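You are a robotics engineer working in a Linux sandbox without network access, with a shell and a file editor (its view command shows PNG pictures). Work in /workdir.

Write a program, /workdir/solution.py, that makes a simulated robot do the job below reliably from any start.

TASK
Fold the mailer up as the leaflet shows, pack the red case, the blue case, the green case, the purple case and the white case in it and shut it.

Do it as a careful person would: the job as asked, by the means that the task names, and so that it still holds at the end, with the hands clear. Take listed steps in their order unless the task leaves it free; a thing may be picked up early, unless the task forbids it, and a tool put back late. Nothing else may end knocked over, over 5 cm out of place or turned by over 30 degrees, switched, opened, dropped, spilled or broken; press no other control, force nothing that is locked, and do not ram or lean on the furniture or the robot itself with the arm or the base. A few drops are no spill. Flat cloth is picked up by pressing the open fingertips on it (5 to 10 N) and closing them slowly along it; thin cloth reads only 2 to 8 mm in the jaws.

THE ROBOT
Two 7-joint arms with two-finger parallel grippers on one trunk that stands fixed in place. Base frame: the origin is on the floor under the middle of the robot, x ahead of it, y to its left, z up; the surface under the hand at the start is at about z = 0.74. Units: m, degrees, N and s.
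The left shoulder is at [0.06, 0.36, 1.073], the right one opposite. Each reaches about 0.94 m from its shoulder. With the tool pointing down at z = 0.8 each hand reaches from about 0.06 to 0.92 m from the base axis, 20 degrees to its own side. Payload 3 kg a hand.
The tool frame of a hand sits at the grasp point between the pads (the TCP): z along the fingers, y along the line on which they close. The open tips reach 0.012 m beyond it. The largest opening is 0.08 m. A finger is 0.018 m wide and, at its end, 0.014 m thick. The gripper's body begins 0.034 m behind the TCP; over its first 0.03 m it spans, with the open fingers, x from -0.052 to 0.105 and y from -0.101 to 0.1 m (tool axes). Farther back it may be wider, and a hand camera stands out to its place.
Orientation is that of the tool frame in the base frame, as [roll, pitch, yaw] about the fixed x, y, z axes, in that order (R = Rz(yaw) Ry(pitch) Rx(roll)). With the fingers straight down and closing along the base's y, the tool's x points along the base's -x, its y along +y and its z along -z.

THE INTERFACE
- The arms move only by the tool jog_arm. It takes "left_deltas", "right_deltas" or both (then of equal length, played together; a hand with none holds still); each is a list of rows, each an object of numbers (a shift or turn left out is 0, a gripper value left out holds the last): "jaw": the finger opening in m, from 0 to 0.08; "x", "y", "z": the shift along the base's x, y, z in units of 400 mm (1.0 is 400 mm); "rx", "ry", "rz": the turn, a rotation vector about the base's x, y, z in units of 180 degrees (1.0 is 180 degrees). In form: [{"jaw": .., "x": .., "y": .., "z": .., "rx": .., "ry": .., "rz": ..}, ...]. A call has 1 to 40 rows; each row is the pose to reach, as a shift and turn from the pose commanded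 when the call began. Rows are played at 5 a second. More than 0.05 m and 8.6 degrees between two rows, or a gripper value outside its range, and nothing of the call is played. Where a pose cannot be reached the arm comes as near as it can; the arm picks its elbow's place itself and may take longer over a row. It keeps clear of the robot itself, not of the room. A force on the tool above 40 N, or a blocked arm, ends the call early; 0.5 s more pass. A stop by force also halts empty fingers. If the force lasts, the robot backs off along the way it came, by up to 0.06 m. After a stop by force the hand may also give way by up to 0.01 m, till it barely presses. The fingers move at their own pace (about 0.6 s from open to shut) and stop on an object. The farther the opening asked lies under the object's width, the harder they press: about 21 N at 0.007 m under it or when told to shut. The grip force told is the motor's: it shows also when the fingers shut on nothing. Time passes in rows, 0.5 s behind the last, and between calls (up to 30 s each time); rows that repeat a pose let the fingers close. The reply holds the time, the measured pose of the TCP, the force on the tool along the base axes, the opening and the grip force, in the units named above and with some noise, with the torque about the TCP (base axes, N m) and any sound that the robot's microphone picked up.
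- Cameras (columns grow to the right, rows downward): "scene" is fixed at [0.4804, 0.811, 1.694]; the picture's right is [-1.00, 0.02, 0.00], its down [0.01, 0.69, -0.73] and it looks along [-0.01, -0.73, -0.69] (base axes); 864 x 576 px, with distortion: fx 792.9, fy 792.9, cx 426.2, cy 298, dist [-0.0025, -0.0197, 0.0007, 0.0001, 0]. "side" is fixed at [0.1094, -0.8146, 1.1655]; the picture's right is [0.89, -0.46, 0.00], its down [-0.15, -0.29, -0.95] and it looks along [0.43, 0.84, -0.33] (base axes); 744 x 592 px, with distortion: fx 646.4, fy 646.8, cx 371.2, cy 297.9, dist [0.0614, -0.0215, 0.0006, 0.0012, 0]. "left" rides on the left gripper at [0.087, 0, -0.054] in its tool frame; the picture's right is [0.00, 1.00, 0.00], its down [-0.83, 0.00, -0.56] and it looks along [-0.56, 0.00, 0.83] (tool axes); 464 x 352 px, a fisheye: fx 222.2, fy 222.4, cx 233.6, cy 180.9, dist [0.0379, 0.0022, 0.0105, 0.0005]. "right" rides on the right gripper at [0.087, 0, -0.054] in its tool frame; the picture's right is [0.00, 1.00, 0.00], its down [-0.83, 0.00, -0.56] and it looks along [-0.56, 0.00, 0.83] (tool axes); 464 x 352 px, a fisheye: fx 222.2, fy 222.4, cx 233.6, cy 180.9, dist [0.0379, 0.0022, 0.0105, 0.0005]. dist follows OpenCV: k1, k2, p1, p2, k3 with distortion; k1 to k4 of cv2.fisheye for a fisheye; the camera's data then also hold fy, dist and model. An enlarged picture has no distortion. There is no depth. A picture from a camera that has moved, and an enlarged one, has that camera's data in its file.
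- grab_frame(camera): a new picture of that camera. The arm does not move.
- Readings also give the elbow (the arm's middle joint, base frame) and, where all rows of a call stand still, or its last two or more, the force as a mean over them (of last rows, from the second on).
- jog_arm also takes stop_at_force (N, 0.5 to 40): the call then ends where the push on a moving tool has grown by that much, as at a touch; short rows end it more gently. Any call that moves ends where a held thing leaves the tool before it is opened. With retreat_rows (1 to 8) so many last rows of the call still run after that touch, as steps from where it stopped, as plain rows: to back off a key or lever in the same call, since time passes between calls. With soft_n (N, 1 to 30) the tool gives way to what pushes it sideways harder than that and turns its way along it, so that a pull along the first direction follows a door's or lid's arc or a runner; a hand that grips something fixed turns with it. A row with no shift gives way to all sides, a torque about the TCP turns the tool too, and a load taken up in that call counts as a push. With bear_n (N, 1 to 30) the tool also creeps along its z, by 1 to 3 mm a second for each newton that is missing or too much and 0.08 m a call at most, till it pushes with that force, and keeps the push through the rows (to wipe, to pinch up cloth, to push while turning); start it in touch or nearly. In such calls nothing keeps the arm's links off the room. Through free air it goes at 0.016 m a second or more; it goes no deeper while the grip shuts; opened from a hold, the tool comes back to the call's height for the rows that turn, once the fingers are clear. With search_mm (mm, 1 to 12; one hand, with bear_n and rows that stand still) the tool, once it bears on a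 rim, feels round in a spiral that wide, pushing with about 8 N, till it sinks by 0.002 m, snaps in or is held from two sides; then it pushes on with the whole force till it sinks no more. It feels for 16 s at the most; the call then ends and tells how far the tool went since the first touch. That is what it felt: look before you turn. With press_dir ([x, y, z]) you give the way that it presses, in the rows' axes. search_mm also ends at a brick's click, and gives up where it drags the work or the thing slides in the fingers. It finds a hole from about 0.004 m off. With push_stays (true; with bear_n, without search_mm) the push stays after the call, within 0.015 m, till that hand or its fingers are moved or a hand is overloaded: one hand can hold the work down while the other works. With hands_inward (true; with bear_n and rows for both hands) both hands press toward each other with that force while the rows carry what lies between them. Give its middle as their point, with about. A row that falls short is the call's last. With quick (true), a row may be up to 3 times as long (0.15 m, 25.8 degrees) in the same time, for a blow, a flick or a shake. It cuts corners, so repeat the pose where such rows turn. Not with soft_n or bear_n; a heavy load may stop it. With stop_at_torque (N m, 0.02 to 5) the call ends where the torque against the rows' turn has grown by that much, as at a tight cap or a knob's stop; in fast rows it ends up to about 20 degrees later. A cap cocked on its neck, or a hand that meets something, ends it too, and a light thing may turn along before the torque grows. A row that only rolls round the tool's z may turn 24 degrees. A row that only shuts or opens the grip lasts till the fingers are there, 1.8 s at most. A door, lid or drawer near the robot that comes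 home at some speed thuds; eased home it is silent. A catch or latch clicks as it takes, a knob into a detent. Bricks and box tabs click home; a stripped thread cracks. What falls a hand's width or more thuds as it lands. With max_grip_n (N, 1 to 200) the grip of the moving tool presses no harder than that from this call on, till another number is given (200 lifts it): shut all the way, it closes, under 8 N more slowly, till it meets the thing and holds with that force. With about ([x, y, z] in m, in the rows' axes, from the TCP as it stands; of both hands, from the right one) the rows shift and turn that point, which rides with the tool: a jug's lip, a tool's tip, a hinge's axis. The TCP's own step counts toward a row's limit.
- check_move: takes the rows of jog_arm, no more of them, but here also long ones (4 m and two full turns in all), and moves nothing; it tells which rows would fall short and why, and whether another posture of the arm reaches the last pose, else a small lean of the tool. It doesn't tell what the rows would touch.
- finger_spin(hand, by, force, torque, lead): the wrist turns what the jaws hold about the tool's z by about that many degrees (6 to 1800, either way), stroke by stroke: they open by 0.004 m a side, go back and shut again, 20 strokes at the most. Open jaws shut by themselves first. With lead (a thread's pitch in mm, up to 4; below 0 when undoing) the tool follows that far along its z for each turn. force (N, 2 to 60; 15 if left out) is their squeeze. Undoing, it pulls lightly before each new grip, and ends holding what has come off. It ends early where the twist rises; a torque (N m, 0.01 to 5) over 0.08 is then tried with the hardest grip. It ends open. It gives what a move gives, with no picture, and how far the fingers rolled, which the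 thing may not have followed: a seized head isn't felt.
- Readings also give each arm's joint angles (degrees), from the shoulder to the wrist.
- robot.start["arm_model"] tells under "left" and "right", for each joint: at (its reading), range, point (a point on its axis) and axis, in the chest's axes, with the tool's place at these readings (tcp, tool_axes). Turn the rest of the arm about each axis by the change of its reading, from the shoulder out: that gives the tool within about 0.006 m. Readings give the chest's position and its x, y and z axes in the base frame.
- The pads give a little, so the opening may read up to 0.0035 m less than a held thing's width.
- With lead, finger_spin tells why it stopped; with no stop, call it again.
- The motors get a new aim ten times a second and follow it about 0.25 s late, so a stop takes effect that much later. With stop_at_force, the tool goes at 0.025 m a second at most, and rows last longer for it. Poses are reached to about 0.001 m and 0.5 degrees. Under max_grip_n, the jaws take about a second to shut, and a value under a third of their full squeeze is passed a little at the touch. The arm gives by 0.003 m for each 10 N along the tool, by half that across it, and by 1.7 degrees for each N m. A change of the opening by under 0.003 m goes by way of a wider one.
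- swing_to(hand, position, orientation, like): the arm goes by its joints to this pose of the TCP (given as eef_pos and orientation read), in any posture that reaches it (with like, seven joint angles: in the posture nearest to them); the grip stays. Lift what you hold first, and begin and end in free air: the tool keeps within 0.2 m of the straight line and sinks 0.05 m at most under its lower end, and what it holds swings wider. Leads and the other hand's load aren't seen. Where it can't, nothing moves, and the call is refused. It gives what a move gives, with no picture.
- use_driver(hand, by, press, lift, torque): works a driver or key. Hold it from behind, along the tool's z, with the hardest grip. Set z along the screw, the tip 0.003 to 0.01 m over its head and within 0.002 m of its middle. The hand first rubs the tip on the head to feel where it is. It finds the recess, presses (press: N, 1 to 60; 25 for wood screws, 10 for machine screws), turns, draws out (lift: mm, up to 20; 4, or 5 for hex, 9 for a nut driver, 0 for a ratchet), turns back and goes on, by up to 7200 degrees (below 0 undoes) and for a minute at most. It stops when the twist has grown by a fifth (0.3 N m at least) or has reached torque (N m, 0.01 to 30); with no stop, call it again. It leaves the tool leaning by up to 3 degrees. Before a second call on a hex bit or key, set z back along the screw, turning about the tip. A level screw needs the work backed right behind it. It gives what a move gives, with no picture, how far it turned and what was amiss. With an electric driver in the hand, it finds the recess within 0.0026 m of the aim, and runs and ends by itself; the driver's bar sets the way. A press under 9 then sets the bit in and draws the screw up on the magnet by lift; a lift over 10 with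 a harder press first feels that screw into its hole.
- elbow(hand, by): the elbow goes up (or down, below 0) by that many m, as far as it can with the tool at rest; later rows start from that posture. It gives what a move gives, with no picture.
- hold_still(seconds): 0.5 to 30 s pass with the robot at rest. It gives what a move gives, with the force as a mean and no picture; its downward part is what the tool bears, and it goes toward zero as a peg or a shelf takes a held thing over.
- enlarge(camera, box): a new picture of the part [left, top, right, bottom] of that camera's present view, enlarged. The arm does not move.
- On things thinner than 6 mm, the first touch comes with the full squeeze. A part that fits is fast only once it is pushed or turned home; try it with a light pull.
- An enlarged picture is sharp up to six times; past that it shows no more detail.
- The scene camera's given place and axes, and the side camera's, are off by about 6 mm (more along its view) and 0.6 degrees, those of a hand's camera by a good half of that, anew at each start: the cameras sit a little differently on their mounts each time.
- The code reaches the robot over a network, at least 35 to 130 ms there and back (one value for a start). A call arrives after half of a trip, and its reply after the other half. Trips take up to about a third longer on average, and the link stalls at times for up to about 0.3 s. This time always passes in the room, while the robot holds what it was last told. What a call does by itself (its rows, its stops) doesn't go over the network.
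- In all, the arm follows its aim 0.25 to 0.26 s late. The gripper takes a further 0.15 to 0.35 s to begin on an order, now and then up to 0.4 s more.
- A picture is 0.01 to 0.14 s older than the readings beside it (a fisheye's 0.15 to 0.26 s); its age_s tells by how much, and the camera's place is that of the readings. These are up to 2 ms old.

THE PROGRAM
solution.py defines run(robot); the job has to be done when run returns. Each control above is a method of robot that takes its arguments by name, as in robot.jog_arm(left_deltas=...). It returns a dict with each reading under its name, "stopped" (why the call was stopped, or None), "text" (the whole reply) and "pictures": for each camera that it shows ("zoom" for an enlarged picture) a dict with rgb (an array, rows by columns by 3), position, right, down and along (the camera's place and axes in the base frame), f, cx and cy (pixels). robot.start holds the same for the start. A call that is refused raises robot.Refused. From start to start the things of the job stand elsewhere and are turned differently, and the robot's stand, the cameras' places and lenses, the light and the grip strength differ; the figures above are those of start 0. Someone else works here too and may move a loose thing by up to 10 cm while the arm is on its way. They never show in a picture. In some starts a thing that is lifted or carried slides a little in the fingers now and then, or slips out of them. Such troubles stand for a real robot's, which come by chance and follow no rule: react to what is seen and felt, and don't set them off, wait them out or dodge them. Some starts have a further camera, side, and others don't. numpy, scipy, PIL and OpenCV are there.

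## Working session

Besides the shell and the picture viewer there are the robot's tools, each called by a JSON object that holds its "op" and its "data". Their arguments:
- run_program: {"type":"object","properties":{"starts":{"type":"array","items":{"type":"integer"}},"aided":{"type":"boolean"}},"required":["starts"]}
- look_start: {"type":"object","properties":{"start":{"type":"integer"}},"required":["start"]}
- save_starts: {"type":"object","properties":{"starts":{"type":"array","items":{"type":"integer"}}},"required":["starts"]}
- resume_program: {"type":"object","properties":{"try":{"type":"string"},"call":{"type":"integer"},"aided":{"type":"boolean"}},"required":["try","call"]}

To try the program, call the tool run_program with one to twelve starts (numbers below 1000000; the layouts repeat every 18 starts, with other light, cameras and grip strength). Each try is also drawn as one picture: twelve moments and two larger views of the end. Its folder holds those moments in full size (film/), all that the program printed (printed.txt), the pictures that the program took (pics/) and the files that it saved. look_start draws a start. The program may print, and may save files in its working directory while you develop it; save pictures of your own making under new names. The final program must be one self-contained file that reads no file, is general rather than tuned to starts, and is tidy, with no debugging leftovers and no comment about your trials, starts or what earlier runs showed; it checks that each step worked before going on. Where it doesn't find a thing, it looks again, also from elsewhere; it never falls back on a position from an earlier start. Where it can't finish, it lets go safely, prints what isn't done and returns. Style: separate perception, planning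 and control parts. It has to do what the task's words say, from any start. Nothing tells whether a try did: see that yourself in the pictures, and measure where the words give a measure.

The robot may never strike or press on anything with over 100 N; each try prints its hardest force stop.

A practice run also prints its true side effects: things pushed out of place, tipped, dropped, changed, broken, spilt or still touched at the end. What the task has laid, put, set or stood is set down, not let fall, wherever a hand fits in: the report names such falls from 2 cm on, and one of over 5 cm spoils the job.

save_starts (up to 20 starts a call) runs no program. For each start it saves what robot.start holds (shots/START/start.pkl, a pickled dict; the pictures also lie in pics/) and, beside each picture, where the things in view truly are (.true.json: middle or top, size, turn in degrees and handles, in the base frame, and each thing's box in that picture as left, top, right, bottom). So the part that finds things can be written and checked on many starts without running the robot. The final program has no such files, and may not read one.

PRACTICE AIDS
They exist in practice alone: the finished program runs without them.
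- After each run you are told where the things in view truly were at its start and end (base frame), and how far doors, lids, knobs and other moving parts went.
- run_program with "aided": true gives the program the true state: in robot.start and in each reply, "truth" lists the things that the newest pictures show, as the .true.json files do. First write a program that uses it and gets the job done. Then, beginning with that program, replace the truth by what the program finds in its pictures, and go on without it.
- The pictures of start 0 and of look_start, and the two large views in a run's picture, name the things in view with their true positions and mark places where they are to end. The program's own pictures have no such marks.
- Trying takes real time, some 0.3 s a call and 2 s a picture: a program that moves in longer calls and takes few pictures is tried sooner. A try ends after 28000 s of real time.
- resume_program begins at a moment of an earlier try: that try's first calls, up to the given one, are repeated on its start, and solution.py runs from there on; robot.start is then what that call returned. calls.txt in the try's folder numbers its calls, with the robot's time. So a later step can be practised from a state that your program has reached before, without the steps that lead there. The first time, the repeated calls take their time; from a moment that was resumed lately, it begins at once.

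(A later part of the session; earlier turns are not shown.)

{"op": "run_program", "data": {"starts": [40,54,55,56,57,58,59,60,62,63], "aided": true}}

```text
start 40: the program ran to its end; ended at 881 s after 384 calls; force stops 0; side effects: none; picture: runs/083_start40/film.png
truly, at the start (base frame, m): mailer middle [0.547, 0.011, 0.741], turned -76.0 degrees; red case middle [0.559, 0.287, 0.753], turned -109.0 degrees; mailer inside top [0.549, 0.012, 0.743], turned -76.0 degrees; blue case middle [0.748, 0.236, 0.753], turned 63.0 degrees; green case middle [0.633, 0.238, 0.753], turned -141.0 degrees; purple case middle [0.435, -0.18, 0.753], turned -25.0 degrees; white case middle [0.752, -0.123, 0.753], turned 8.0 degrees; mailer right side middle [0.575, -0.101, 0.741], turned to 0.0 degrees (shut 90.0, open 0.0); mailer right back ear middle [0.647, -0.083, 0.741], turned to 0.0 degrees (shut 90.0, open 0.0); wooden cloth tray middle [0.564, -0.32, 0.76], turned -90.0 degrees; mailer right front ear middle [0.501, -0.118, 0.741], turned to 0.0 degrees (shut 90.0, open 0.0); casting flask middle [0.734, 0.48, 0.816], turned 90.0 degrees; mailer right lid wing middle [0.716, -0.056, 0.741], turned to 0.0 degrees (shut 90.0, open 0.0); mailer left lid wing middle [0.666, 0.148, 0.741], turned to 0.0 degrees (shut 90.0, open 0.0); mailer left back ear middle [0.593, 0.14, 0.741], turned to 0.0 degrees (shut 90.0, open 0.0); claw ring pattern middle [0.561, 0.487, 0.766], turned -99.0 degrees
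truly, at the end (base frame, m): mailer middle [0.444, 0.037, 0.741], turned -88.0 degrees; red case middle [0.471, 0.084, 0.756], turned -88.0 degrees; mailer inside top [0.446, 0.037, 0.743], turned -88.0 degrees; blue case middle [0.425, 0.082, 0.756], turned 92.0 degrees; green case middle [0.473, -0.01, 0.756], turned -88.0 degrees; purple case middle [0.43, -0.012, 0.756], turned -88.0 degrees; white case middle [0.449, 0.038, 0.756], turned 3.0 degrees; wooden cloth tray middle [0.564, -0.32, 0.76], turned -90.0 degrees; mailer left lid wing middle [0.447, 0.128, 0.763], turned to 94.5 degrees (shut 90.0, open 0.0); mailer left side middle [0.441, 0.133, 0.76], turned to 91.7 degrees (shut 90.0, open 0.0); claw ring pattern middle [0.561, 0.487, 0.766], turned -99.0 degrees; mailer left back ear middle [0.495, 0.113, 0.759], turned to 89.3 degrees (shut 90.0, open 0.0); mailer left front ear middle [0.389, 0.108, 0.759], turned to 89.5 degrees (shut 90.0, open 0.0); claw ring pattern middle [0.561, 0.529, 0.766], turned -87.0 degrees; casting flask middle [0.734, 0.48, 0.816], turned 90.0 degrees; mailer right side middle [0.447, -0.06, 0.76], turned to 90.8 degrees (shut 90.0, open 0.0)
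truly, parts that move: mailer right side turns from 90 (shut) to 0 (open) degrees: 0 at the start, 0 to 155.9 on the way, 90.8 at the end; mailer right back ear turns from 90 (shut) to 0 (open) degrees: 0 at the start, -64.2 to 157.6 on the way, 89.2 at the end; mailer right front ear turns from 90 (shut) to 0 (open) degrees: 0 at the start, -64.3 to 150.2 on the way, 89.5 at the end; mailer right lid wing turns from 90 (shut) to 0 (open) degrees: 0 at the start, 0 to 158.5 on the way, 93.1 at the end; mailer left lid wing turns from 90 (shut) to 0 (open) degrees: 0 at the start, 0 to 160.9 on the way, 94.5 at the end; mailer left back ear turns from 90 (shut) to 0 (open) degrees: 0 at the start, -69.7 to 152.7 on the way, 89.3 at the end; mailer left side turns from 90 (shut) to 0 (open) degrees: 0 at the start, 0 to 157.6 on the way, 91.7 at the end; mailer back wall turns from 90 (shut) to 0 (open) degrees: -0 at the start, -4.4 to 90.7 on the way, 86.2 at the end
Looking again: stopped in row 14 (left hand): the held thing left the tool; the commanded pose is now the measured one
Looking again: stopped in row 18 (left hand): the held thing left the tool; the commanded pose is now the measured one
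Looking again: stopped in row 12 (right hand): the held thing left the tool; the commanded pose is now the measured one

start 54: the program ran to its end; ended at 952 s after 430 calls; force stops 0; side effects: none; picture: runs/083_start54/film.png
truly, at the start (base frame, m): mailer middle [0.489, -0.114, 0.741], turned -69.0 degrees; red case middle [0.492, 0.09, 0.753], turned -16.0 degrees; mailer inside top [0.49, -0.113, 0.743], turned -69.0 degrees; blue case middle [0.728, 0.063, 0.753], turned -87.0 degrees; green case middle [0.41, 0.102, 0.753], turned -126.0 degrees; purple case middle [0.701, -0.251, 0.753], turned 151.0 degrees; white case middle [0.586, -0.291, 0.753], turned -14.0 degrees; wooden cloth tray middle [0.564, -0.42, 0.76], turned -90.0 degrees; mailer right front ear middle [0.459, -0.248, 0.741], turned to 0.0 degrees (shut 90.0, open 0.0); mailer right side middle [0.53, -0.222, 0.741], turned to 0.0 degrees (shut 90.0, open 0.0); mailer right back ear middle [0.599, -0.194, 0.741], turned to 0.0 degrees (shut 90.0, open 0.0); mailer front wall middle [0.418, -0.141, 0.741], turned to -0.0 degrees (shut 90.0, open 0.0); mailer wall top middle [0.398, -0.149, 0.741], turned to -0.0 degrees (shut 90.0, open 0.0); mailer right lid wing middle [0.664, -0.159, 0.741], turned to 0.0 degrees (shut 90.0, open 0.0); mailer inner wall middle [0.378, -0.157, 0.741], turned to -0.0 degrees (shut 90.0, open 0.0); mailer back wall middle [0.559, -0.087, 0.741], turned to -0.0 degrees (shut 90.0, open 0.0)
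truly, at the end (base frame, m): mailer middle [0.453, -0.026, 0.741], turned -85.0 degrees; red case middle [0.475, 0.019, 0.756], turned 5.0 degrees; mailer inside top [0.455, -0.025, 0.743], turned -85.0 degrees; blue case middle [0.426, 0.104, 0.753], turned 15.0 degrees; green case middle [0.43, 0.015, 0.756], turned -85.0 degrees; purple case middle [0.483, -0.069, 0.756], turned -175.0 degrees; white case middle [0.44, -0.072, 0.756], turned -85.0 degrees; mailer left side middle [0.445, 0.07, 0.76], turned to 91.9 degrees (shut 90.0, open 0.0); mailer left front ear middle [0.393, 0.043, 0.759], turned to 89.5 degrees (shut 90.0, open 0.0); mailer left back ear middle [0.498, 0.053, 0.759], turned to 94.3 degrees (shut 90.0, open 0.0); mailer left lid wing middle [0.579, 0.077, 0.791], turned to 95.3 degrees (shut 90.0, open 0.0); mailer wall top middle [0.4, -0.03, 0.779], turned to 79.1 degrees (shut 90.0, open 0.0); mailer inner wall middle [0.404, -0.03, 0.762], turned to 99.6 degrees (shut 90.0, open 0.0); mailer front wall middle [0.397, -0.031, 0.76], turned to 89.3 degrees (shut 90.0, open 0.0); mailer right side middle [0.462, -0.121, 0.76], turned to 91.8 degrees (shut 90.0, open 0.0); mailer back wall middle [0.527, -0.019, 0.749], turned to 23.9 degrees (shut 90.0, open 0.0)
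truly, parts that move: mailer right front ear turns from 90 (shut) to 0 (open) degrees: 0 at the start, -65.8 to 152.7 on the way, 89.5 at the end; mailer right side turns from 90 (shut) to 0 (open) degrees: 0 at the start, 0 to 156.4 on the way, 91.8 at the end; mailer right back ear turns from 90 (shut) to 0 (open) degrees: 0 at the start, -65.7 to 167.7 on the way, 96.7 at the end; mailer front wall turns from 90 (shut) to 0 (open) degrees: -0 at the start, -0 to 91.7 on the way, 89.3 at the end; mailer wall top turns from 90 (shut) to 0 (open) degrees: -0 at the start, -0 to 99.3 on the way, 79.1 at the end; mailer right lid wing turns from 90 (shut) to 0 (open) degrees: 0 at the start, 0 to 159.5 on the way, 95.2 at the end; mailer inner wall turns from 90 (shut) to 0 (open) degrees: -0 at the start, -0 to 110.9 on the way, 99.6 at the end; mailer back wall turns from 90 (shut) to 0 (open) degrees: -0 at the start, -0.4 to 25.2 on the way, 23.9 at the end
Looking again: stopped in row 31 (left hand): the held thing left the tool; the commanded pose is now the measured one
Looking again: something was in the way of the case
FAILED the blue case was not found

start 55: the program ran to its end; ended at 827 s after 350 calls; force stops 0; side effects: none; picture: runs/083_start55/film.png
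truly, at the start (base frame, m): mailer middle [0.562, 0.04, 0.741], turned -105.0 degrees; red case middle [0.412, 0.189, 0.753], turned -14.0 degrees; mailer inside top [0.564, 0.04, 0.743], turned -105.0 degrees; blue case middle [0.744, 0.205, 0.753], turned -24.0 degrees; green case middle [0.631, 0.214, 0.753], turned -130.0 degrees; purple case middle [0.65, -0.189, 0.753], turned 41.0 degrees; white case middle [0.568, -0.203, 0.753], turned -154.0 degrees; claw ring pattern middle [0.561, 0.437, 0.766], turned -99.0 degrees; claw ring pattern middle [0.561, 0.479, 0.766], turned -87.0 degrees; mailer left front ear middle [0.518, 0.171, 0.741], turned to 0.0 degrees (shut 90.0, open 0.0); casting flask middle [0.734, 0.43, 0.816], turned 90.0 degrees; claw ring pattern middle [0.561, 0.521, 0.766], turned -95.0 degrees; drilled block middle [0.584, 0.5, 0.747], turned -90.0 degrees; mailer left side middle [0.591, 0.152, 0.741], turned to 0.0 degrees (shut 90.0, open 0.0); wooden cloth tray middle [0.564, -0.37, 0.76], turned -90.0 degrees; claw ring pattern middle [0.561, 0.563, 0.766], turned -83.0 degrees
truly, at the end (base frame, m): mailer middle [0.439, 0.003, 0.741], turned -91.0 degrees; red case middle [0.42, 0.049, 0.756], turned -1.0 degrees; mailer inside top [0.44, 0.003, 0.743], turned -91.0 degrees; blue case middle [0.467, 0.048, 0.756], turned -1.0 degrees; green case middle [0.463, -0.044, 0.756], turned 179.0 degrees; purple case middle [0.416, -0.042, 0.756], turned -92.0 degrees; white case middle [0.443, 0.003, 0.756], turned 179.0 degrees; wooden cloth tray middle [0.564, -0.37, 0.76], turned -90.0 degrees; claw ring pattern middle [0.561, 0.437, 0.766], turned -99.0 degrees; claw ring pattern middle [0.561, 0.479, 0.766], turned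 -87.0 degrees; mailer left lid wing middle [0.445, 0.093, 0.764], turned to 95.2 degrees (shut 90.0, open 0.0); casting flask middle [0.734, 0.43, 0.816], turned 90.0 degrees; mailer left side middle [0.44, 0.099, 0.76], turned to 91.3 degrees (shut 90.0, open 0.0); mailer right lid wing middle [0.443, -0.088, 0.764], turned to 94.0 degrees (shut 90.0, open 0.0); mailer right side middle [0.437, -0.094, 0.76], turned to 90.4 degrees (shut 90.0, open 0.0); claw ring pattern middle [0.561, 0.521, 0.766], turned -95.0 degrees
truly, parts that move: mailer left front ear turns from 90 (shut) to 0 (open) degrees: 0 at the start, -61 to 151.5 on the way, 89.5 at the end; mailer left side turns from 90 (shut) to 0 (open) degrees: 0 at the start, 0 to 154.8 on the way, 91.3 at the end; mailer right back ear turns from 90 (shut) to 0 (open) degrees: 0 at the start, -66.4 to 151.9 on the way, 89.2 at the end; mailer left back ear turns from 90 (shut) to 0 (open) degrees: 0 at the start, -60.9 to 149.7 on the way, 89.3 at the end; mailer right side turns from 90 (shut) to 0 (open) degrees: 0 at the start, 0 to 156.6 on the way, 90.4 at the end; mailer right lid wing turns from 90 (shut) to 0 (open) degrees: 0 at the start, 0 to 159.5 on the way, 94 at the end; mailer front wall turns from 90 (shut) to 0 (open) degrees: -0 at the start, -0 to 91.3 on the way, 89.3 at the end; mailer back wall turns from 90 (shut) to 0 (open) degrees: -0 at the start, -5 to 90.8 on the way, 86.1 at the end

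start 56: the program ran to its end; ended at 846 s after 351 calls; force stops 0; side effects: none; picture: runs/083_start56/film.png
truly, at the start (base frame, m): mailer middle [0.475, 0.051, 0.741], turned -59.0 degrees; red case middle [0.431, 0.257, 0.753], turned 66.0 degrees; mailer inside top [0.477, 0.052, 0.743], turned -59.0 degrees; blue case middle [0.532, 0.301, 0.753], turned 43.0 degrees; green case middle [0.66, 0.266, 0.753], turned 142.0 degrees; purple case middle [0.492, -0.165, 0.753], turned 76.0 degrees; white case middle [0.705, -0.128, 0.753], turned -162.0 degrees; claw ring pattern middle [0.561, 0.487, 0.766], turned -99.0 degrees; claw ring pattern middle [0.561, 0.529, 0.766], turned -87.0 degrees; casting flask middle [0.734, 0.48, 0.816], turned 90.0 degrees; mailer left lid wing middle [0.548, 0.217, 0.741], turned to 0.0 degrees (shut 90.0, open 0.0); claw ring pattern middle [0.561, 0.571, 0.766], turned -95.0 degrees; drilled block middle [0.584, 0.55, 0.747], turned -90.0 degrees; mailer left back ear middle [0.48, 0.188, 0.741], turned to 0.0 degrees (shut 90.0, open 0.0); crest ring pattern middle [0.607, 0.613, 0.766], turned -83.0 degrees; claw ring pattern middle [0.561, 0.613, 0.766], turned -83.0 degrees
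truly, at the end (base frame, m): mailer middle [0.447, 0.052, 0.741], turned -94.0 degrees; red case middle [0.432, 0.102, 0.756], turned -4.0 degrees; mailer inside top [0.449, 0.052, 0.743], turned -94.0 degrees; blue case middle [0.477, 0.098, 0.756], turned -4.0 degrees; green case middle [0.469, 0.005, 0.756], turned 85.0 degrees; purple case middle [0.424, 0.008, 0.756], turned 85.0 degrees; white case middle [0.452, 0.053, 0.756], turned -94.0 degrees; wooden cloth tray middle [0.564, -0.32, 0.76], turned -90.0 degrees; mailer left lid wing middle [0.459, 0.143, 0.764], turned to 92.1 degrees (shut 90.0, open 0.0); mailer left side middle [0.454, 0.148, 0.76], turned to 90.7 degrees (shut 90.0, open 0.0); mailer left back ear middle [0.506, 0.123, 0.76], turned to 89.2 degrees (shut 90.0, open 0.0); claw ring pattern middle [0.561, 0.487, 0.766], turned -99.0 degrees; mailer left front ear middle [0.399, 0.129, 0.76], turned to 89.5 degrees (shut 90.0, open 0.0); claw ring pattern middle [0.561, 0.529, 0.766], turned -87.0 degrees; mailer lid middle [0.454, 0.051, 0.777], turned to 95.3 degrees (shut 90.0, open 0.0); casting flask middle [0.734, 0.48, 0.816], turned 90.0 degrees
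truly, parts that move: mailer left lid wing turns from 90 (shut) to 0 (open) degrees: 0 at the start, 0 to 157.2 on the way, 92.1 at the end; mailer left back ear turns from 90 (shut) to 0 (open) degrees: 0 at the start, -70.4 to 164 on the way, 89.2 at the end; mailer lid turns from 90 (shut) to 0 (open) degrees: -0 at the start, -1 to 95.3 on the way, 95.3 at the end; mailer back wall turns from 90 (shut) to 0 (open) degrees: -0 at the start, -4 to 91.1 on the way, 86 at the end; mailer lid flap turns from 90 (shut) to 0 (open) degrees: 0 at the start, 0 to 114.7 on the way, 83.8 at the end; mailer right side turns from 90 (shut) to 0 (open) degrees: 0 at the start, 0 to 155.6 on the way, 91.6 at the end; mailer right front ear turns from 90 (shut) to 0 (open) degrees: 0 at the start, -63.5 to 151.3 on the way, 89.5 at the end; mailer right lid wing turns from 90 (shut) to 0 (open) degrees: 0 at the start, 0 to 154.7 on the way, 90.9 at the end
Looking again: the finger slipped over the edge of the card

start 57: the program ran to its end; ended at 894 s after 365 calls; force stops 0; side effects: none; picture: runs/083_start57/film.png
truly, at the start (base frame, m): mailer middle [0.48, 0.032, 0.741], turned 105.0 degrees; red case middle [0.535, 0.22, 0.753], turned 174.0 degrees; mailer inside top [0.478, 0.031, 0.743], turned 105.0 degrees; blue case middle [0.721, 0.056, 0.753], turned -71.0 degrees; green case middle [0.665, 0.14, 0.753], turned 166.0 degrees; purple case middle [0.594, -0.279, 0.753], turned 117.0 degrees; white case middle [0.696, -0.177, 0.753], turned -125.0 degrees; mailer right front ear middle [0.524, 0.162, 0.741], turned to 0.0 degrees (shut 90.0, open 0.0); mailer right side middle [0.451, 0.143, 0.741], turned to 0.0 degrees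 (shut 90.0, open 0.0); mailer wall top middle [0.574, 0.056, 0.741], turned to -0.0 degrees (shut 90.0, open 0.0); mailer front wall middle [0.553, 0.051, 0.741], turned to -0.0 degrees (shut 90.0, open 0.0); mailer inner wall middle [0.595, 0.062, 0.741], turned to 0.0 degrees (shut 90.0, open 0.0); claw ring pattern middle [0.561, 0.387, 0.766], turned -99.0 degrees; mailer right back ear middle [0.379, 0.124, 0.741], turned to 0.0 degrees (shut 90.0, open 0.0); claw ring pattern middle [0.561, 0.429, 0.766], turned -87.0 degrees; mailer left side middle [0.509, -0.08, 0.741], turned to 0.0 degrees (shut 90.0, open 0.0)
truly, at the end (base frame, m): mailer middle [0.425, -0.043, 0.741], turned -92.0 degrees; red case middle [0.451, 0.004, 0.756], turned -2.0 degrees; mailer inside top [0.427, -0.043, 0.743], turned -92.0 degrees; blue case middle [0.449, -0.09, 0.756], turned -94.0 degrees; green case middle [0.407, 0.007, 0.756], turned -92.0 degrees; purple case middle [0.403, -0.088, 0.756], turned 177.0 degrees; white case middle [0.43, -0.044, 0.756], turned 178.0 degrees; claw ring pattern middle [0.561, 0.387, 0.766], turned -99.0 degrees; claw ring pattern middle [0.561, 0.429, 0.766], turned -87.0 degrees; wooden cloth tray middle [0.564, -0.42, 0.76], turned -90.0 degrees; claw ring pattern middle [0.561, 0.471, 0.766], turned -95.0 degrees; mailer right lid wing middle [0.427, -0.134, 0.763], turned to 93.9 degrees (shut 90.0, open 0.0); casting flask middle [0.734, 0.38, 0.816], turned 90.0 degrees; mailer right side middle [0.421, -0.138, 0.76], turned to 91.6 degrees (shut 90.0, open 0.0); mailer right back ear middle [0.476, -0.12, 0.759], turned to 89.3 degrees (shut 90.0, open 0.0); drilled block middle [0.584, 0.45, 0.747], turned -90.0 degrees
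truly, parts that move: mailer right front ear turns from 90 (shut) to 0 (open) degrees: 0 at the start, -71.4 to 150.8 on the way, 89.5 at the end; mailer right side turns from 90 (shut) to 0 (open) degrees: 0 at the start, 0 to 158.1 on the way, 91.6 at the end; mailer wall top turns from 90 (shut) to 0 (open) degrees: -0 at the start, -0 to 99 on the way, 80.6 at the end; mailer front wall turns from 90 (shut) to 0 (open) degrees: -0 at the start, -0 to 91.5 on the way, 89.3 at the end; mailer inner wall turns from 90 (shut) to 0 (open) degrees: 0 at the start, 0 to 109 on the way, 98.2 at the end; mailer right back ear turns from 90 (shut) to 0 (open) degrees: 0 at the start, -71.3 to 149.5 on the way, 89.3 at the end; mailer left side turns from 90 (shut) to 0 (open) degrees: 0 at the start, 0 to 155.7 on the way, 90.6 at the end; mailer left front ear turns from 90 (shut) to 0 (open) degrees: -0 at the start, -63.8 to 150.2 on the way, 89.5 at the end

start 58: the program ran to its end; ended at 884 s after 375 calls; force stops 0; side effects: none; picture: runs/083_start58/film.png
truly, at the start (base frame, m): mailer middle [0.547, 0.011, 0.741], turned -76.0 degrees; red case middle [0.559, 0.287, 0.753], turned -109.0 degrees; mailer inside top [0.549, 0.012, 0.743], turned -76.0 degrees; blue case middle [0.748, 0.236, 0.753], turned 63.0 degrees; green case middle [0.633, 0.238, 0.753], turned -141.0 degrees; purple case middle [0.435, -0.18, 0.753], turned -25.0 degrees; white case middle [0.752, -0.123, 0.753], turned 8.0 degrees; mailer right side middle [0.575, -0.101, 0.741], turned to 0.0 degrees (shut 90.0, open 0.0); mailer right back ear middle [0.647, -0.083, 0.741], turned to 0.0 degrees (shut 90.0, open 0.0); mailer right front ear middle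 [0.501, -0.118, 0.741], turned to 0.0 degrees (shut 90.0, open 0.0); casting flask middle [0.734, 0.48, 0.816], turned 90.0 degrees; claw ring pattern middle [0.561, 0.487, 0.766], turned -99.0 degrees; mailer right lid wing middle [0.716, -0.056, 0.741], turned to 0.0 degrees (shut 90.0, open 0.0); mailer back wall middle [0.621, 0.029, 0.741], turned to -0.0 degrees (shut 90.0, open 0.0); mailer front wall middle [0.474, -0.007, 0.741], turned to -0.0 degrees (shut 90.0, open 0.0); mailer wall top middle [0.453, -0.012, 0.741], turned to -0.0 degrees (shut 90.0, open 0.0)
truly, at the end (base frame, m): mailer middle [0.445, 0.035, 0.741], turned -90.0 degrees; red case middle [0.47, 0.081, 0.756], turned 0.0 degrees; mailer inside top [0.446, 0.035, 0.743], turned -90.0 degrees; blue case middle [0.426, 0.081, 0.756], turned 90.0 degrees; green case middle [0.47, -0.013, 0.756], turned -91.0 degrees; purple case middle [0.426, -0.012, 0.756], turned -91.0 degrees; white case middle [0.449, 0.035, 0.756], turned 89.0 degrees; wooden cloth tray middle [0.564, -0.32, 0.76], turned -90.0 degrees; mailer left lid wing middle [0.45, 0.126, 0.765], turned to 94.6 degrees (shut 90.0, open 0.0); mailer left side middle [0.445, 0.131, 0.76], turned to 91.8 degrees (shut 90.0, open 0.0); claw ring pattern middle [0.561, 0.487, 0.766], turned -99.0 degrees; mailer left back ear middle [0.498, 0.109, 0.759], turned to 89.3 degrees (shut 90.0, open 0.0); mailer left front ear middle [0.391, 0.108, 0.759], turned to 89.5 degrees (shut 90.0, open 0.0); claw ring pattern middle [0.561, 0.529, 0.766], turned -87.0 degrees; casting flask middle [0.734, 0.48, 0.816], turned 90.0 degrees; mailer right lid wing middle [0.45, -0.056, 0.765], turned to 94.7 degrees (shut 90.0, open 0.0)
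truly, parts that move: mailer right side turns from 90 (shut) to 0 (open) degrees: 0 at the start, 0 to 154.5 on the way, 90.2 at the end; mailer right back ear turns from 90 (shut) to 0 (open) degrees: 0 at the start, -59.7 to 154.4 on the way, 89.2 at the end; mailer right front ear turns from 90 (shut) to 0 (open) degrees: 0 at the start, -59.7 to 149.7 on the way, 89.5 at the end; mailer right lid wing turns from 90 (shut) to 0 (open) degrees: 0 at the start, -0.1 to 160.4 on the way, 94.7 at the end; mailer back wall turns from 90 (shut) to 0 (open) degrees: -0 at the start, -5.9 to 90.8 on the way, 86 at the end; mailer front wall turns from 90 (shut) to 0 (open) degrees: -0 at the start, -0 to 91.6 on the way, 89.3 at the end; mailer wall top turns from 90 (shut) to 0 (open) degrees: -0 at the start, -0 to 99 on the way, 80.3 at the end; mailer left back ear turns from 90 (shut) to 0 (open) degrees: 0 at the start, -68.6 to 152.2 on the way, 89.3 at the end
Looking again: the finger slipped over the edge of the card

start 59: the program ran to its end; ended at 919 s after 394 calls; force stops 0; side effects: none; picture: runs/083_start59/film.png
truly, at the start (base frame, m): mailer middle [0.552, 0.009, 0.741], turned -86.0 degrees; red case middle [0.735, 0.208, 0.753], turned 70.0 degrees; mailer inside top [0.554, 0.009, 0.743], turned -86.0 degrees; blue case middle [0.522, 0.197, 0.753], turned -29.0 degrees; green case middle [0.445, 0.223, 0.753], turned -22.0 degrees; purple case middle [0.451, -0.19, 0.753], turned 71.0 degrees; white case middle [0.516, -0.168, 0.753], turned -169.0 degrees; mailer left back ear middle [0.619, 0.129, 0.741], turned to 0.0 degrees (shut 90.0, open 0.0); mailer left side middle [0.544, 0.124, 0.741], turned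 to 0.0 degrees (shut 90.0, open 0.0); mailer left lid wing middle [0.692, 0.124, 0.741], turned to 0.0 degrees (shut 90.0, open 0.0); mailer left front ear middle [0.469, 0.119, 0.741], turned to 0.0 degrees (shut 90.0, open 0.0); mailer right side middle [0.559, -0.106, 0.741], turned to 0.0 degrees (shut 90.0, open 0.0); claw ring pattern middle [0.561, 0.487, 0.766], turned -99.0 degrees; casting flask middle [0.734, 0.48, 0.816], turned 90.0 degrees; mailer right back ear middle [0.634, -0.101, 0.741], turned to 0.0 degrees (shut 90.0, open 0.0); mailer right front ear middle [0.483, -0.11, 0.741], turned to 0.0 degrees (shut 90.0, open 0.0)
truly, at the end (base frame, m): mailer middle [0.454, 0.035, 0.741], turned -93.0 degrees; red case middle [0.484, 0.08, 0.756], turned 87.0 degrees; mailer inside top [0.456, 0.035, 0.743], turned -93.0 degrees; blue case middle [0.439, 0.083, 0.756], turned -3.0 degrees; green case middle [0.434, -0.009, 0.756], turned -4.0 degrees; purple case middle [0.481, -0.013, 0.756], turned -4.0 degrees; white case middle [0.461, 0.035, 0.756], turned -92.0 degrees; wooden cloth tray middle [0.564, -0.32, 0.76], turned -90.0 degrees; mailer left lid wing middle [0.465, 0.126, 0.764], turned to 92.2 degrees (shut 90.0, open 0.0); mailer left side middle [0.46, 0.132, 0.76], turned to 90.5 degrees (shut 90.0, open 0.0); claw ring pattern middle [0.561, 0.487, 0.766], turned -99.0 degrees; mailer left back ear middle [0.512, 0.107, 0.76], turned to 89.2 degrees (shut 90.0, open 0.0); mailer left front ear middle [0.405, 0.112, 0.76], turned to 89.5 degrees (shut 90.0, open 0.0); claw ring pattern middle [0.561, 0.529, 0.766], turned -87.0 degrees; mailer right lid wing middle [0.454, -0.056, 0.764], turned to 91.3 degrees (shut 90.0, open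 0.0); casting flask middle [0.734, 0.48, 0.816], turned 90.0 degrees
truly, parts that move: mailer left back ear turns from 90 (shut) to 0 (open) degrees: 0 at the start, -67.9 to 165.6 on the way, 89.2 at the end; mailer left side turns from 90 (shut) to 0 (open) degrees: 0 at the start, 0 to 157 on the way, 90.5 at the end; mailer left lid wing turns from 90 (shut) to 0 (open) degrees: 0 at the start, -0.1 to 157.2 on the way, 92.2 at the end; mailer left front ear turns from 90 (shut) to 0 (open) degrees: 0 at the start, -67.9 to 140.7 on the way, 89.5 at the end; mailer right side turns from 90 (shut) to 0 (open) degrees: 0 at the start, 0 to 155.8 on the way, 91.2 at the end; mailer right back ear turns from 90 (shut) to 0 (open) degrees: 0 at the start, -64 to 151.3 on the way, 89.3 at the end; mailer right front ear turns from 90 (shut) to 0 (open) degrees: 0 at the start, -64 to 151.1 on the way, 89.5 at the end; mailer right lid wing turns from 90 (shut) to 0 (open) degrees: 0 at the start, 0 to 155.4 on the way, 91.3 at the end
Looking again: the finger slipped over the edge of the card
Looking again: the finger slipped over the edge of the card
Looking again: something was in the way of the fingers

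start 60: the program ran to its end; ended at 910 s after 397 calls; force stops 0; side effects: none; picture: runs/083_start60/film.png
truly, at the start (base frame, m): mailer middle [0.595, 0.083, 0.741], turned -106.0 degrees; red case middle [0.639, 0.265, 0.753], turned 19.0 degrees; mailer inside top [0.596, 0.083, 0.743], turned -106.0 degrees; blue case middle [0.748, 0.213, 0.753], turned -162.0 degrees; green case middle [0.84, 0.17, 0.753], turned -9.0 degrees; purple case middle [0.527, -0.153, 0.753], turned -171.0 degrees; white case middle [0.72, -0.225, 0.753], turned 9.0 degrees; mailer right back ear middle [0.635, -0.047, 0.741], turned to 0.0 degrees (shut 90.0, open 0.0); mailer right lid wing middle [0.708, -0.058, 0.741], turned to 0.0 degrees (shut 90.0, open 0.0); mailer right side middle [0.564, -0.028, 0.741], turned to 0.0 degrees (shut 90.0, open 0.0); mailer left side middle [0.626, 0.194, 0.741], turned to 0.0 degrees (shut 90.0, open 0.0); mailer left front ear middle [0.553, 0.214, 0.741], turned to 0.0 degrees (shut 90.0, open 0.0); claw ring pattern middle [0.661, 0.437, 0.766], turned -99.0 degrees; mailer right front ear middle [0.49, -0.007, 0.741], turned to 0.0 degrees (shut 90.0, open 0.0); mailer left back ear middle [0.697, 0.174, 0.741], turned to 0.0 degrees (shut 90.0, open 0.0); mailer back wall middle [0.667, 0.063, 0.741], turned to -0.0 degrees (shut 90.0, open 0.0)
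truly, at the end (base frame, m): mailer middle [0.556, 0.004, 0.741], turned -88.0 degrees; red case middle [0.585, -0.041, 0.756], turned -89.0 degrees; mailer inside top [0.557, 0.004, 0.743], turned -88.0 degrees; blue case middle [0.581, 0.051, 0.756], turned -88.0 degrees; green case middle [0.537, 0.05, 0.756], turned 2.0 degrees; purple case middle [0.542, -0.043, 0.756], turned -178.0 degrees; white case middle [0.561, 0.004, 0.756], turned 2.0 degrees; wooden cloth tray middle [0.664, -0.37, 0.76], turned -90.0 degrees; claw ring pattern middle [0.661, 0.437, 0.766], turned -99.0 degrees; mailer left side middle [0.553, 0.1, 0.76], turned to 90.3 degrees (shut 90.0, open 0.0); mailer left lid wing middle [0.559, 0.096, 0.762], turned to 93.0 degrees (shut 90.0, open 0.0); mailer right side middle [0.558, -0.092, 0.76], turned to 90.3 degrees (shut 90.0, open 0.0); mailer right lid wing middle [0.564, -0.087, 0.762], turned to 91.3 degrees (shut 90.0, open 0.0); mailer left front ear middle [0.5, 0.076, 0.76], turned to 89.5 degrees (shut 90.0, open 0.0); claw ring pattern middle [0.661, 0.479, 0.766], turned -87.0 degrees; mailer right front ear middle [0.504, -0.071, 0.76], turned to 89.5 degrees (shut 90.0, open 0.0)
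truly, parts that move: mailer right back ear turns from 90 (shut) to 0 (open) degrees: 0 at the start, -70.1 to 157.2 on the way, 89.2 at the end; mailer right lid wing turns from 90 (shut) to 0 (open) degrees: 0 at the start, 0 to 155.1 on the way, 91.3 at the end; mailer right side turns from 90 (shut) to 0 (open) degrees: 0 at the start, 0 to 157.7 on the way, 90.3 at the end; mailer left side turns from 90 (shut) to 0 (open) degrees: 0 at the start, 0 to 157.4 on the way, 90.3 at the end; mailer left front ear turns from 90 (shut) to 0 (open) degrees: 0 at the start, -69.2 to 147.1 on the way, 89.5 at the end; mailer right front ear turns from 90 (shut) to 0 (open) degrees: 0 at the start, -70.2 to 144.3 on the way, 89.5 at the end; mailer left back ear turns from 90 (shut) to 0 (open) degrees: 0 at the start, -69.1 to 155.3 on the way, 89.2 at the end; mailer back wall turns from 90 (shut) to 0 (open) degrees: -0 at the start, -5.2 to 90.8 on the way, 86.3 at the end
Looking again: the finger slipped over the edge of the card

start 62: the program ran to its end; ended at 848 s after 362 calls; force stops 0; side effects: none; picture: runs/083_start62/film.png
truly, at the start (base frame, m): mailer middle [0.56, 0.004, 0.741], turned -93.0 degrees; red case middle [0.526, 0.244, 0.753], turned 49.0 degrees; mailer inside top [0.562, 0.004, 0.743], turned -93.0 degrees; blue case middle [0.679, 0.157, 0.753], turned -18.0 degrees; green case middle [0.73, 0.243, 0.753], turned 24.0 degrees; purple case middle [0.584, -0.188, 0.753], turned 12.0 degrees; white case middle [0.769, -0.176, 0.753], turned -119.0 degrees; mailer right side middle [0.553, -0.111, 0.741], turned to 0.0 degrees (shut 90.0, open 0.0); wooden cloth tray middle [0.614, -0.32, 0.76], turned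 -90.0 degrees; mailer right front ear middle [0.478, -0.107, 0.741], turned to 0.0 degrees (shut 90.0, open 0.0); mailer right back ear middle [0.628, -0.115, 0.741], turned to 0.0 degrees (shut 90.0, open 0.0); mailer left front ear middle [0.49, 0.123, 0.741], turned to 0.0 degrees (shut 90.0, open 0.0); mailer right lid wing middle [0.701, -0.11, 0.741], turned to 0.0 degrees (shut 90.0, open 0.0); mailer left side middle [0.566, 0.119, 0.741], turned to 0.0 degrees (shut 90.0, open 0.0); mailer front wall middle [0.485, 0.008, 0.741], turned to -0.0 degrees (shut 90.0, open 0.0); mailer back wall middle [0.635, 0.0, 0.741], turned to -0.0 degrees (shut 90.0, open 0.0)
truly, at the end (base frame, m): mailer middle [0.495, 0.036, 0.741], turned -88.0 degrees; red case middle [0.517, 0.083, 0.756], turned 4.0 degrees; mailer inside top [0.496, 0.036, 0.743], turned -88.0 degrees; blue case middle [0.523, -0.011, 0.756], turned 2.0 degrees; green case middle [0.471, 0.081, 0.756], turned 93.0 degrees; purple case middle [0.48, -0.012, 0.756], turned -88.0 degrees; white case middle [0.499, 0.036, 0.756], turned 3.0 degrees; wooden cloth tray middle [0.614, -0.32, 0.76], turned -90.0 degrees; mailer left side middle [0.491, 0.132, 0.76], turned to 90.4 degrees (shut 90.0, open 0.0); mailer left lid wing middle [0.496, 0.127, 0.763], turned to 93.6 degrees (shut 90.0, open 0.0); mailer left back ear middle [0.545, 0.113, 0.76], turned to 89.2 degrees (shut 90.0, open 0.0); mailer left front ear middle [0.438, 0.107, 0.76], turned to 89.5 degrees (shut 90.0, open 0.0); claw ring pattern middle [0.611, 0.487, 0.766], turned -99.0 degrees; mailer right side middle [0.499, -0.061, 0.76], turned to 90.4 degrees (shut 90.0, open 0.0); mailer right lid wing middle [0.504, -0.055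, 0.763], turned to 92.4 degrees (shut 90.0, open 0.0); mailer lid middle [0.502, 0.036, 0.776], turned to 96.1 degrees (shut 90.0, open 0.0)
truly, parts that move: mailer right side turns from 90 (shut) to 0 (open) degrees: 0 at the start, 0 to 157.1 on the way, 90.4 at the end; mailer right front ear turns from 90 (shut) to 0 (open) degrees: 0 at the start, -68.2 to 148.5 on the way, 89.5 at the end; mailer right back ear turns from 90 (shut) to 0 (open) degrees: 0 at the start, -68.2 to 157.9 on the way, 89.2 at the end; mailer left front ear turns from 90 (shut) to 0 (open) degrees: 0 at the start, -67.3 to 149.5 on the way, 89.5 at the end; mailer right lid wing turns from 90 (shut) to 0 (open) degrees: 0 at the start, -0.1 to 157 on the way, 92.4 at the end; mailer left side turns from 90 (shut) to 0 (open) degrees: 0 at the start, 0 to 156.8 on the way, 90.4 at the end; mailer front wall turns from 90 (shut) to 0 (open) degrees: -0 at the start, -0 to 91.2 on the way, 89.3 at the end; mailer back wall turns from 90 (shut) to 0 (open) degrees: -0 at the start, -4.7 to 90.9 on the way, 86.2 at the end
Looking again: stopped in row 11 (left hand): the held thing left the tool; the commanded pose is now the measured one

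start 63: the program ran to its end; ended at 897 s after 385 calls; force stops 0; side effects: none; picture: runs/083_start63/film.png
truly, at the start (base frame, m): mailer middle [0.542, -0.014, 0.741], turned -102.0 degrees; red case middle [0.638, 0.187, 0.753], turned -157.0 degrees; mailer inside top [0.544, -0.014, 0.743], turned -102.0 degrees; blue case middle [0.459, 0.209, 0.753], turned 12.0 degrees; green case middle [0.747, 0.147, 0.753], turned -172.0 degrees; purple case middle [0.477, -0.196, 0.753], turned 113.0 degrees; white case middle [0.716, -0.213, 0.753], turned -132.0 degrees; wooden cloth tray middle [0.614, -0.37, 0.76], turned -90.0 degrees; mailer right back ear middle [0.592, -0.141, 0.741], turned to 0.0 degrees (shut 90.0, open 0.0); mailer right lid wing middle [0.665, -0.147, 0.741], turned to 0.0 degrees (shut 90.0, open 0.0); mailer right side middle [0.519, -0.126, 0.741], turned to 0.0 degrees (shut 90.0, open 0.0); mailer right front ear middle [0.445, -0.111, 0.741], turned to 0.0 degrees (shut 90.0, open 0.0); mailer left front ear middle [0.491, 0.114, 0.741], turned to 0.0 degrees (shut 90.0, open 0.0); mailer back wall middle [0.616, -0.029, 0.741], turned to -0.0 degrees (shut 90.0, open 0.0); mailer left side middle [0.566, 0.099, 0.741], turned to 0.0 degrees (shut 90.0, open 0.0); mailer lid middle [0.685, -0.043, 0.741], turned to -0.0 degrees (shut 90.0, open 0.0)
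truly, at the end (base frame, m): mailer middle [0.501, -0.016, 0.741], turned -86.0 degrees; red case middle [0.524, 0.032, 0.756], turned -86.0 degrees; mailer inside top [0.503, -0.016, 0.743], turned -86.0 degrees; blue case middle [0.477, 0.028, 0.756], turned 94.0 degrees; green case middle [0.531, -0.06, 0.756], turned -86.0 degrees; purple case middle [0.486, -0.063, 0.756], turned -176.0 degrees; white case middle [0.504, -0.017, 0.756], turned 4.0 degrees; wooden cloth tray middle [0.614, -0.37, 0.76], turned -90.0 degrees; claw ring pattern middle [0.611, 0.437, 0.766], turned -99.0 degrees; mailer right side middle [0.508, -0.112, 0.76], turned to 91.8 degrees (shut 90.0, open 0.0); mailer right lid wing middle [0.513, -0.107, 0.763], turned to 92.7 degrees (shut 90.0, open 0.0); claw ring pattern middle [0.611, 0.479, 0.766], turned -87.0 degrees; mailer right front ear middle [0.453, -0.093, 0.759], turned to 89.5 degrees (shut 90.0, open 0.0); mailer left side middle [0.495, 0.08, 0.76], turned to 90.6 degrees (shut 90.0, open 0.0); mailer left lid wing middle [0.501, 0.075, 0.763], turned to 93.3 degrees (shut 90.0, open 0.0); mailer right back ear middle [0.56, -0.087, 0.759], turned to 89.3 degrees (shut 90.0, open 0.0)
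truly, parts that move: mailer right back ear turns from 90 (shut) to 0 (open) degrees: 0 at the start, -69.7 to 165.8 on the way, 89.3 at the end; mailer right lid wing turns from 90 (shut) to 0 (open) degrees: 0 at the start, 0 to 157.1 on the way, 92.7 at the end; mailer right side turns from 90 (shut) to 0 (open) degrees: 0 at the start, 0 to 157.6 on the way, 91.8 at the end; mailer right front ear turns from 90 (shut) to 0 (open) degrees: 0 at the start, -69.8 to 154.1 on the way, 89.5 at the end; mailer left front ear turns from 90 (shut) to 0 (open) degrees: 0 at the start, -65.9 to 150.3 on the way, 89.5 at the end; mailer back wall turns from 90 (shut) to 0 (open) degrees: -0 at the start, -4.3 to 90.9 on the way, 86.2 at the end; mailer left side turns from 90 (shut) to 0 (open) degrees: 0 at the start, 0 to 156.4 on the way, 90.6 at the end; mailer lid turns from 90 (shut) to 0 (open) degrees: -0 at the start, -1.3 to 96.6 on the way, 96.5 at the end
Looking again: the finger slipped over the edge of the card
```

```bash
cd /workdir && ./lg 083 | grep -v "^  mailer" | cut -c1-220; ./lg 083_start54 7 | cut -c1-200 | grep -n -B14 -A50 -m1 LEFT | grep -v "FIT" | head -90
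```

```text
== 083_start40
  PRINT Looking again: stopped in row 14 (left hand): the held thing left the tool; the commanded pose is now the measured one
  PRINT Looking again: stopped in row 18 (left hand): the held thing left the tool; the commanded pose is now the measured one
  PRINT Looking again: stopped in row 12 (right hand): the held thing left the tool; the commanded pose is now the measured one
#### END 384 881 s
  TRUE clicks 2 fw=89 wt=80 iw=98 bw=86 l=96 f=83 s+=91 fe+=90 be+=89 w+=93 s-=92 fe-=90 be-=89 w-=94 | r[-46.  29.  16.] b[-46. -17.  16.] g[48. 27. 16.] p[ 48. -16.  16.] w[-1.  5. 16.]
== 083_start54
  PRINT Looking again: stopped in row 31 (left hand): the held thing left the tool; the commanded pose is now the measured one
  PRINT Looking again: something was in the way of the case
#### FAILED the blue case was not found
  PRINT FAILED the blue case was not found
  TRUE clicks 2 fw=89 wt=79 iw=100 bw=24 l=0 f=63 s+=92 fe+=90 be+=97 w+=95 s-=92 fe-=90 be-=94 w-=95 | r[-43.  26.  16.] b[-132.  -16.   13.] g[-43. -19.  16.] p[45. 26. 16.] w[ 45. -17.  16.]
== 083_start55
#### END 350 827 s
  TRUE clicks 2 fw=89 wt=80 iw=99 bw=86 l=95 f=84 s+=90 fe+=90 be+=89 w+=94 s-=91 fe-=90 be-=89 w-=95 | r[-46. -20.  16.] b[-45.  27.  16.] g[47. 25. 16.] p[ 45. -22.  16.] w[-0.  4. 16.]
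== 083_start56
  PRINT Looking again: the finger slipped over the edge of the card
#### END 351 846 s
  TRUE clicks 2 fw=89 wt=80 iw=98 bw=86 l=95 f=84 s+=92 fe+=90 be+=89 w+=91 s-=91 fe-=90 be-=89 w-=92 | r[-49. -18.  16.] b[-48.  27.  16.] g[45. 25. 16.] p[ 45. -20.  16.] w[-1.  5. 16.]
== 083_start57
#### END 365 894 s
  TRUE clicks 2 fw=89 wt=81 iw=98 bw=86 l=96 f=83 s+=92 fe+=90 be+=89 w+=94 s-=91 fe-=90 be-=89 w-=94 | r[-48.  24.  16.] b[46. 26. 16.] g[-49. -20.  16.] p[ 46. -20.  16.] w[ 1.  5. 16.]
== 083_start58
  PRINT Looking again: the finger slipped over the edge of the card
#### END 375 884 s
  TRUE clicks 2 fw=89 wt=80 iw=98 bw=86 l=94 f=85 s+=90 fe+=90 be+=89 w+=95 s-=92 fe-=90 be-=89 w-=95 | r[-46.  25.  16.] b[-46. -19.  16.] g[48. 25. 16.] p[ 47. -19.  16.] w[ 0.  4. 16.]
== 083_start59
  PRINT Looking again: the finger slipped over the edge of the card
  PRINT Looking again: the finger slipped over the edge of the card
  PRINT Looking again: something was in the way of the fingers
#### END 394 920 s
  TRUE clicks 2 fw=89 wt=79 iw=99 bw=86 l=96 f=84 s+=91 fe+=90 be+=89 w+=91 s-=90 fe-=90 be-=89 w-=92 | r[-47.  28.  16.] b[-47. -17.  16.] g[ 45. -18.  16.] p[47. 29. 16.] w[-0.  7. 16.]
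== 083_start60
  PRINT Looking again: the finger slipped over the edge of the card
388 891s _cross<travel |l -0,117.6,162.0 F-1,-1,0 j0.0/33 |  left hand OOR: row 2 (row 2: the arm is stretched; short by 0.011 m and 0.0 degrees)
389 892s _cross<travel |l -2,117.2,181.3 F-0,-0,-0 j0.0/34 |  left hand OOR: row 1 (row 1: the arm is stretched; short by 0.02 m and 0.0 degrees)
390 893s _cross<travel |l -2,117.1,189.4 F-0,-0,1 j0.0/34 |  left hand OOR: row 1 (row 1: the arm is stretched; short by 0.017 m and 0.0 degrees)
391 894s _cross<travel |l -2,115.5,199.7 F-0,-0,0 j0.0/33 |  left hand OOR: row 1 (row 1: the arm is stretched; short by 0.011 m and 0.0 degrees)
392 895s _cross<travel |l -3,115.7,202.7 F0,-0,0 j0.0/34 |  left hand OOR: row 1 (row 1: the arm is stretched; short by 0.031 m and 0.0 degrees)
#### END 397 910 s
  TRUE clicks 2 fw=89 wt=80 iw=99 bw=86 l=97 f=82 s+=90 fe+=90 be+=89 w+=91 s-=90 fe-=90 be-=89 w-=93 | r[46. 27. 16.] b[-46.  27.  16.] g[-47. -17.  16.] p[ 46. -16.  16.] w[ 0.  5. 16.]
== 083_start62
  PRINT Looking again: stopped in row 11 (left hand): the held thing left the tool; the commanded pose is now the measured one
#### END 362 848 s
  TRUE clicks 2 fw=89 wt=80 iw=99 bw=86 l=96 f=83 s+=90 fe+=90 be+=89 w+=92 s-=90 fe-=90 be-=89 w-=94 | r[-46.  24.  16.] b[48. 26. 16.] g[-46. -22.  16.] p[ 47. -17.  16.] w[ 0.  4. 16.]
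== 083_start63
  PRINT Looking again: the finger slipped over the edge of the card
#### END 385 897 s
  TRUE clicks 2 fw=89 wt=81 iw=98 bw=86 l=96 f=82 s+=92 fe+=90 be+=89 w+=93 s-=91 fe-=90 be-=89 w-=93 | r[-46.  26.  16.] b[-46. -21.  16.] g[46. 27. 16.] p[ 46. -18.  16.] w[ 1.  3. 16.]
6-310 743s grip<move_case |l 498,129.1,22.4 F0,0,2 j36.2/35 r[1 0 9] t0 | 
7-311 744s move_case<carry |l 497,128.8,69.9 F0,0,-1 j36.2/34 r[0 0 9] t0 | 
8-312 747s move_case<carry |l 480,-22.2,72.5 F-0,0,-1 j36.2/34 r[ 1  0 10] t0 | 
9-313 749s lower_case<move_case |l 480,-20.8,29.4 F0,-0,-1 j36.2/34 r[1 0 9] t0 | 
10-314 751s lower_case<move_case |l 478,-21.4,25.2 F-0,0,-1 j36.2/34 r[1 0 9] t0 |  touch
11-315 752s grip<release_case |l 478,-21.4,25.2 F-0,0,-0 j44.2/0 r[1 0 9] t0 | 
12-316 754s release_case<move_case |l 476,-20.2,85.7 F0,-1,0 j44.2/0 r[-1 -1 70] t0 | 
14-  CASES  red:[476. -25.] m0.89 e3.9 a-1
15-  CASES  blue:[727.  63.] m0.64 e1.3 a0
16-322 765s make_way<carry |r 254,42.2,201.1 F1,-0,0 j80.2/0 | 
17-323 768s move_case<carry |l 727,62.9,23.0 F-0,-1,-1 j51.9/0 b[ 1  0 10] t0 | 
18-324 770s grip<move_case |l 727,63.0,23.1 F0,0,0 j36.1/34 b[ 1  0 10] t0 | 
19-325 772s move_case<carry |l 728,62.6,69.5 F1,0,-1 j36.1/34 b[ 1  0 10] t0 | 
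20:326 778s move_case<carry |l 445,15.5,72.6 F-0,-1,-0 j0.0/27 r[-49   4  57] t0 |  LEFT31
21-327 780s grip<release_case |l 445,16.6,72.5 F-0,0,-0 j44.2/0 r[-49   3  56] t0 | 
22-328 782s release_case<move_case |l 445,17.1,84.8 F-0,-0,0 j44.2/0 r[-50   3  69] t0 | 
23-  PRINT Looking again: LEFT31
25-  CASES  red:[477. -25.] m0.88 e4.1 a-1
26-  CASES  blue:none
27-  CASES  blue:none
29-  CASES  red:[476. -25.] m0.90 e4.1 a-1
30-  CASES  green:[384. 132.] m0.72 e1.6 a0
31-356 818s make_way<carry |r 257,45.5,199.1 F1,-1,0 j80.2/0 | 
32-357 821s move_case<carry |l 384,130.4,21.8 F0,-0,-0 j52.0/0 g[1 0 9] t0 | 
33-358 822s grip<move_case |l 384,130.3,21.8 F-0,0,0 j36.3/34 g[1 0 9] t0 | 
34-359 824s move_case<carry |l 384,130.8,69.2 F0,0,-0 j36.3/34 g[1 0 8] t0 | 
35-360 826s move_case<carry |l 433,-18.8,72.1 F0,-0,-0 j36.3/34 g[1 0 8] t0 | 
36-361 828s lower_case<move_case |l 433,-20.9,29.7 F-1,0,-1 j36.3/34 g[1 0 9] t0 | 
37-362 830s lower_case<move_case |l 433,-21.1,24.5 F-0,0,0 j36.3/34 g[1 0 9] t0 |  touch
38-363 832s grip<release_case |l 433,-20.7,24.5 F0,-0,-0 j44.2/0 g[1 1 9] t0 | 
39-364 834s release_case<move_case |l 433,-20.7,85.2 F-0,0,0 j44.2/0 g[ 1  1 69] t0 | 
41-  CASES  red:[476. -25.] m0.89 e3.8 a-1
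42-  CASES  green:[430. -23.] m0.90 e3.9 a0
43-  CASES  purple:[ 701. -252.] m0.76 e0.8 a0
44-370 844s make_way<carry |l -260,41.4,199.6 F1,0,1 j80.0/0 | 
45-371 847s move_case<carry |r 702,-250.8,21.6 F0,-0,0 j51.8/0 p[1 1 9] t0 | 
46-372 848s grip<move_case |r 702,-250.9,21.3 F0,0,0 j36.6/34 p[1 0 8] t0 | 
47-373 850s move_case<carry |r 702,-251.6,69.7 F0,-1,-1 j36.4/34 p[1 1 8] t0 | 
48-374 854s move_case<carry |r 480,-111.0,71.4 F0,0,-0 j35.9/33 p[ 1  0 19] t0 |  M453.0,-26.0,-85 t0
49-375 855s lower_case<move_case |r 480,-111.2,70.9 F0,0,0 j35.9/34 p[ 1  0 19] t0 |  touch
50-376 860s move_case<carry |r 700,-250.2,70.9 F0,0,-1 j35.9/34 p[ 1  0 19] t0 | 
51-377 862s lower_case<move_case |r 702,-250.6,32.3 F0,0,-0 j35.9/34 p[ 1  1 19] t0 |  touch
52-378 864s grip<release_case |r 702,-250.6,32.2 F-0,-0,0 j44.3/0 p[ 1  1 19] t0 | 
53-379 865s release_case<move_case |r 701,-250.8,85.0 F-1,1,0 j44.3/0 p[ 0  0 72] t0 | 
54-  PRINT Looking again: something was in the way of the case
56-  CASES  green:[428.  12.] m0.89 e3.4 a0
57-  CASES  purple:[ 702. -253.] m0.78 e1.8 a0
58-385 877s make_way<carry |l -256,62.8,199.4 F-0,1,0 j80.0/0 | 
59-386 880s move_case<carry |r 702,-252.4,22.1 F0,0,0 j51.7/0 p[2 1 9] t0 | 
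60-387 882s grip<move_case |r 702,-252.9,22.2 F-0,-0,0 j36.2/34 p[1 0 9] t0 | 
61-388 884s move_case<carry |r 703,-253.7,72.8 F0,0,-0 j36.2/35 p[1 0 9] t0 | 
62-389 887s move_case<carry |r 484,-68.0,72.9 F-1,-0,0 j36.2/34 p[2 0 9] t0 | 
63-390 890s lower_case<move_case |r 484,-67.9,31.4 F0,-1,-0 j36.2/34 p[1 0 9] t0 | 
64-391 892s lower_case<move_case |r 484,-68.9,25.1 F-0,-0,0 j36.2/34 p[2 0 9] t0 |  touch
65-392 893s grip<release_case |r 484,-68.9,25.1 F0,0,0 j44.5/0 p[2 0 9] t0 | 
66-393 895s release_case<move_case |r 484,-68.3,84.9 F-0,0,0 j44.5/0 p[ 1 -1 69] t0 | 
68-  CASES  red:[474.  16.] m0.89 e3.6 a-6
69-  CASES  red:[474.  18.] m0.87 e1.2 a-6
70-  CASES  green:[428.  12.] m0.90 e3.7 a0
```

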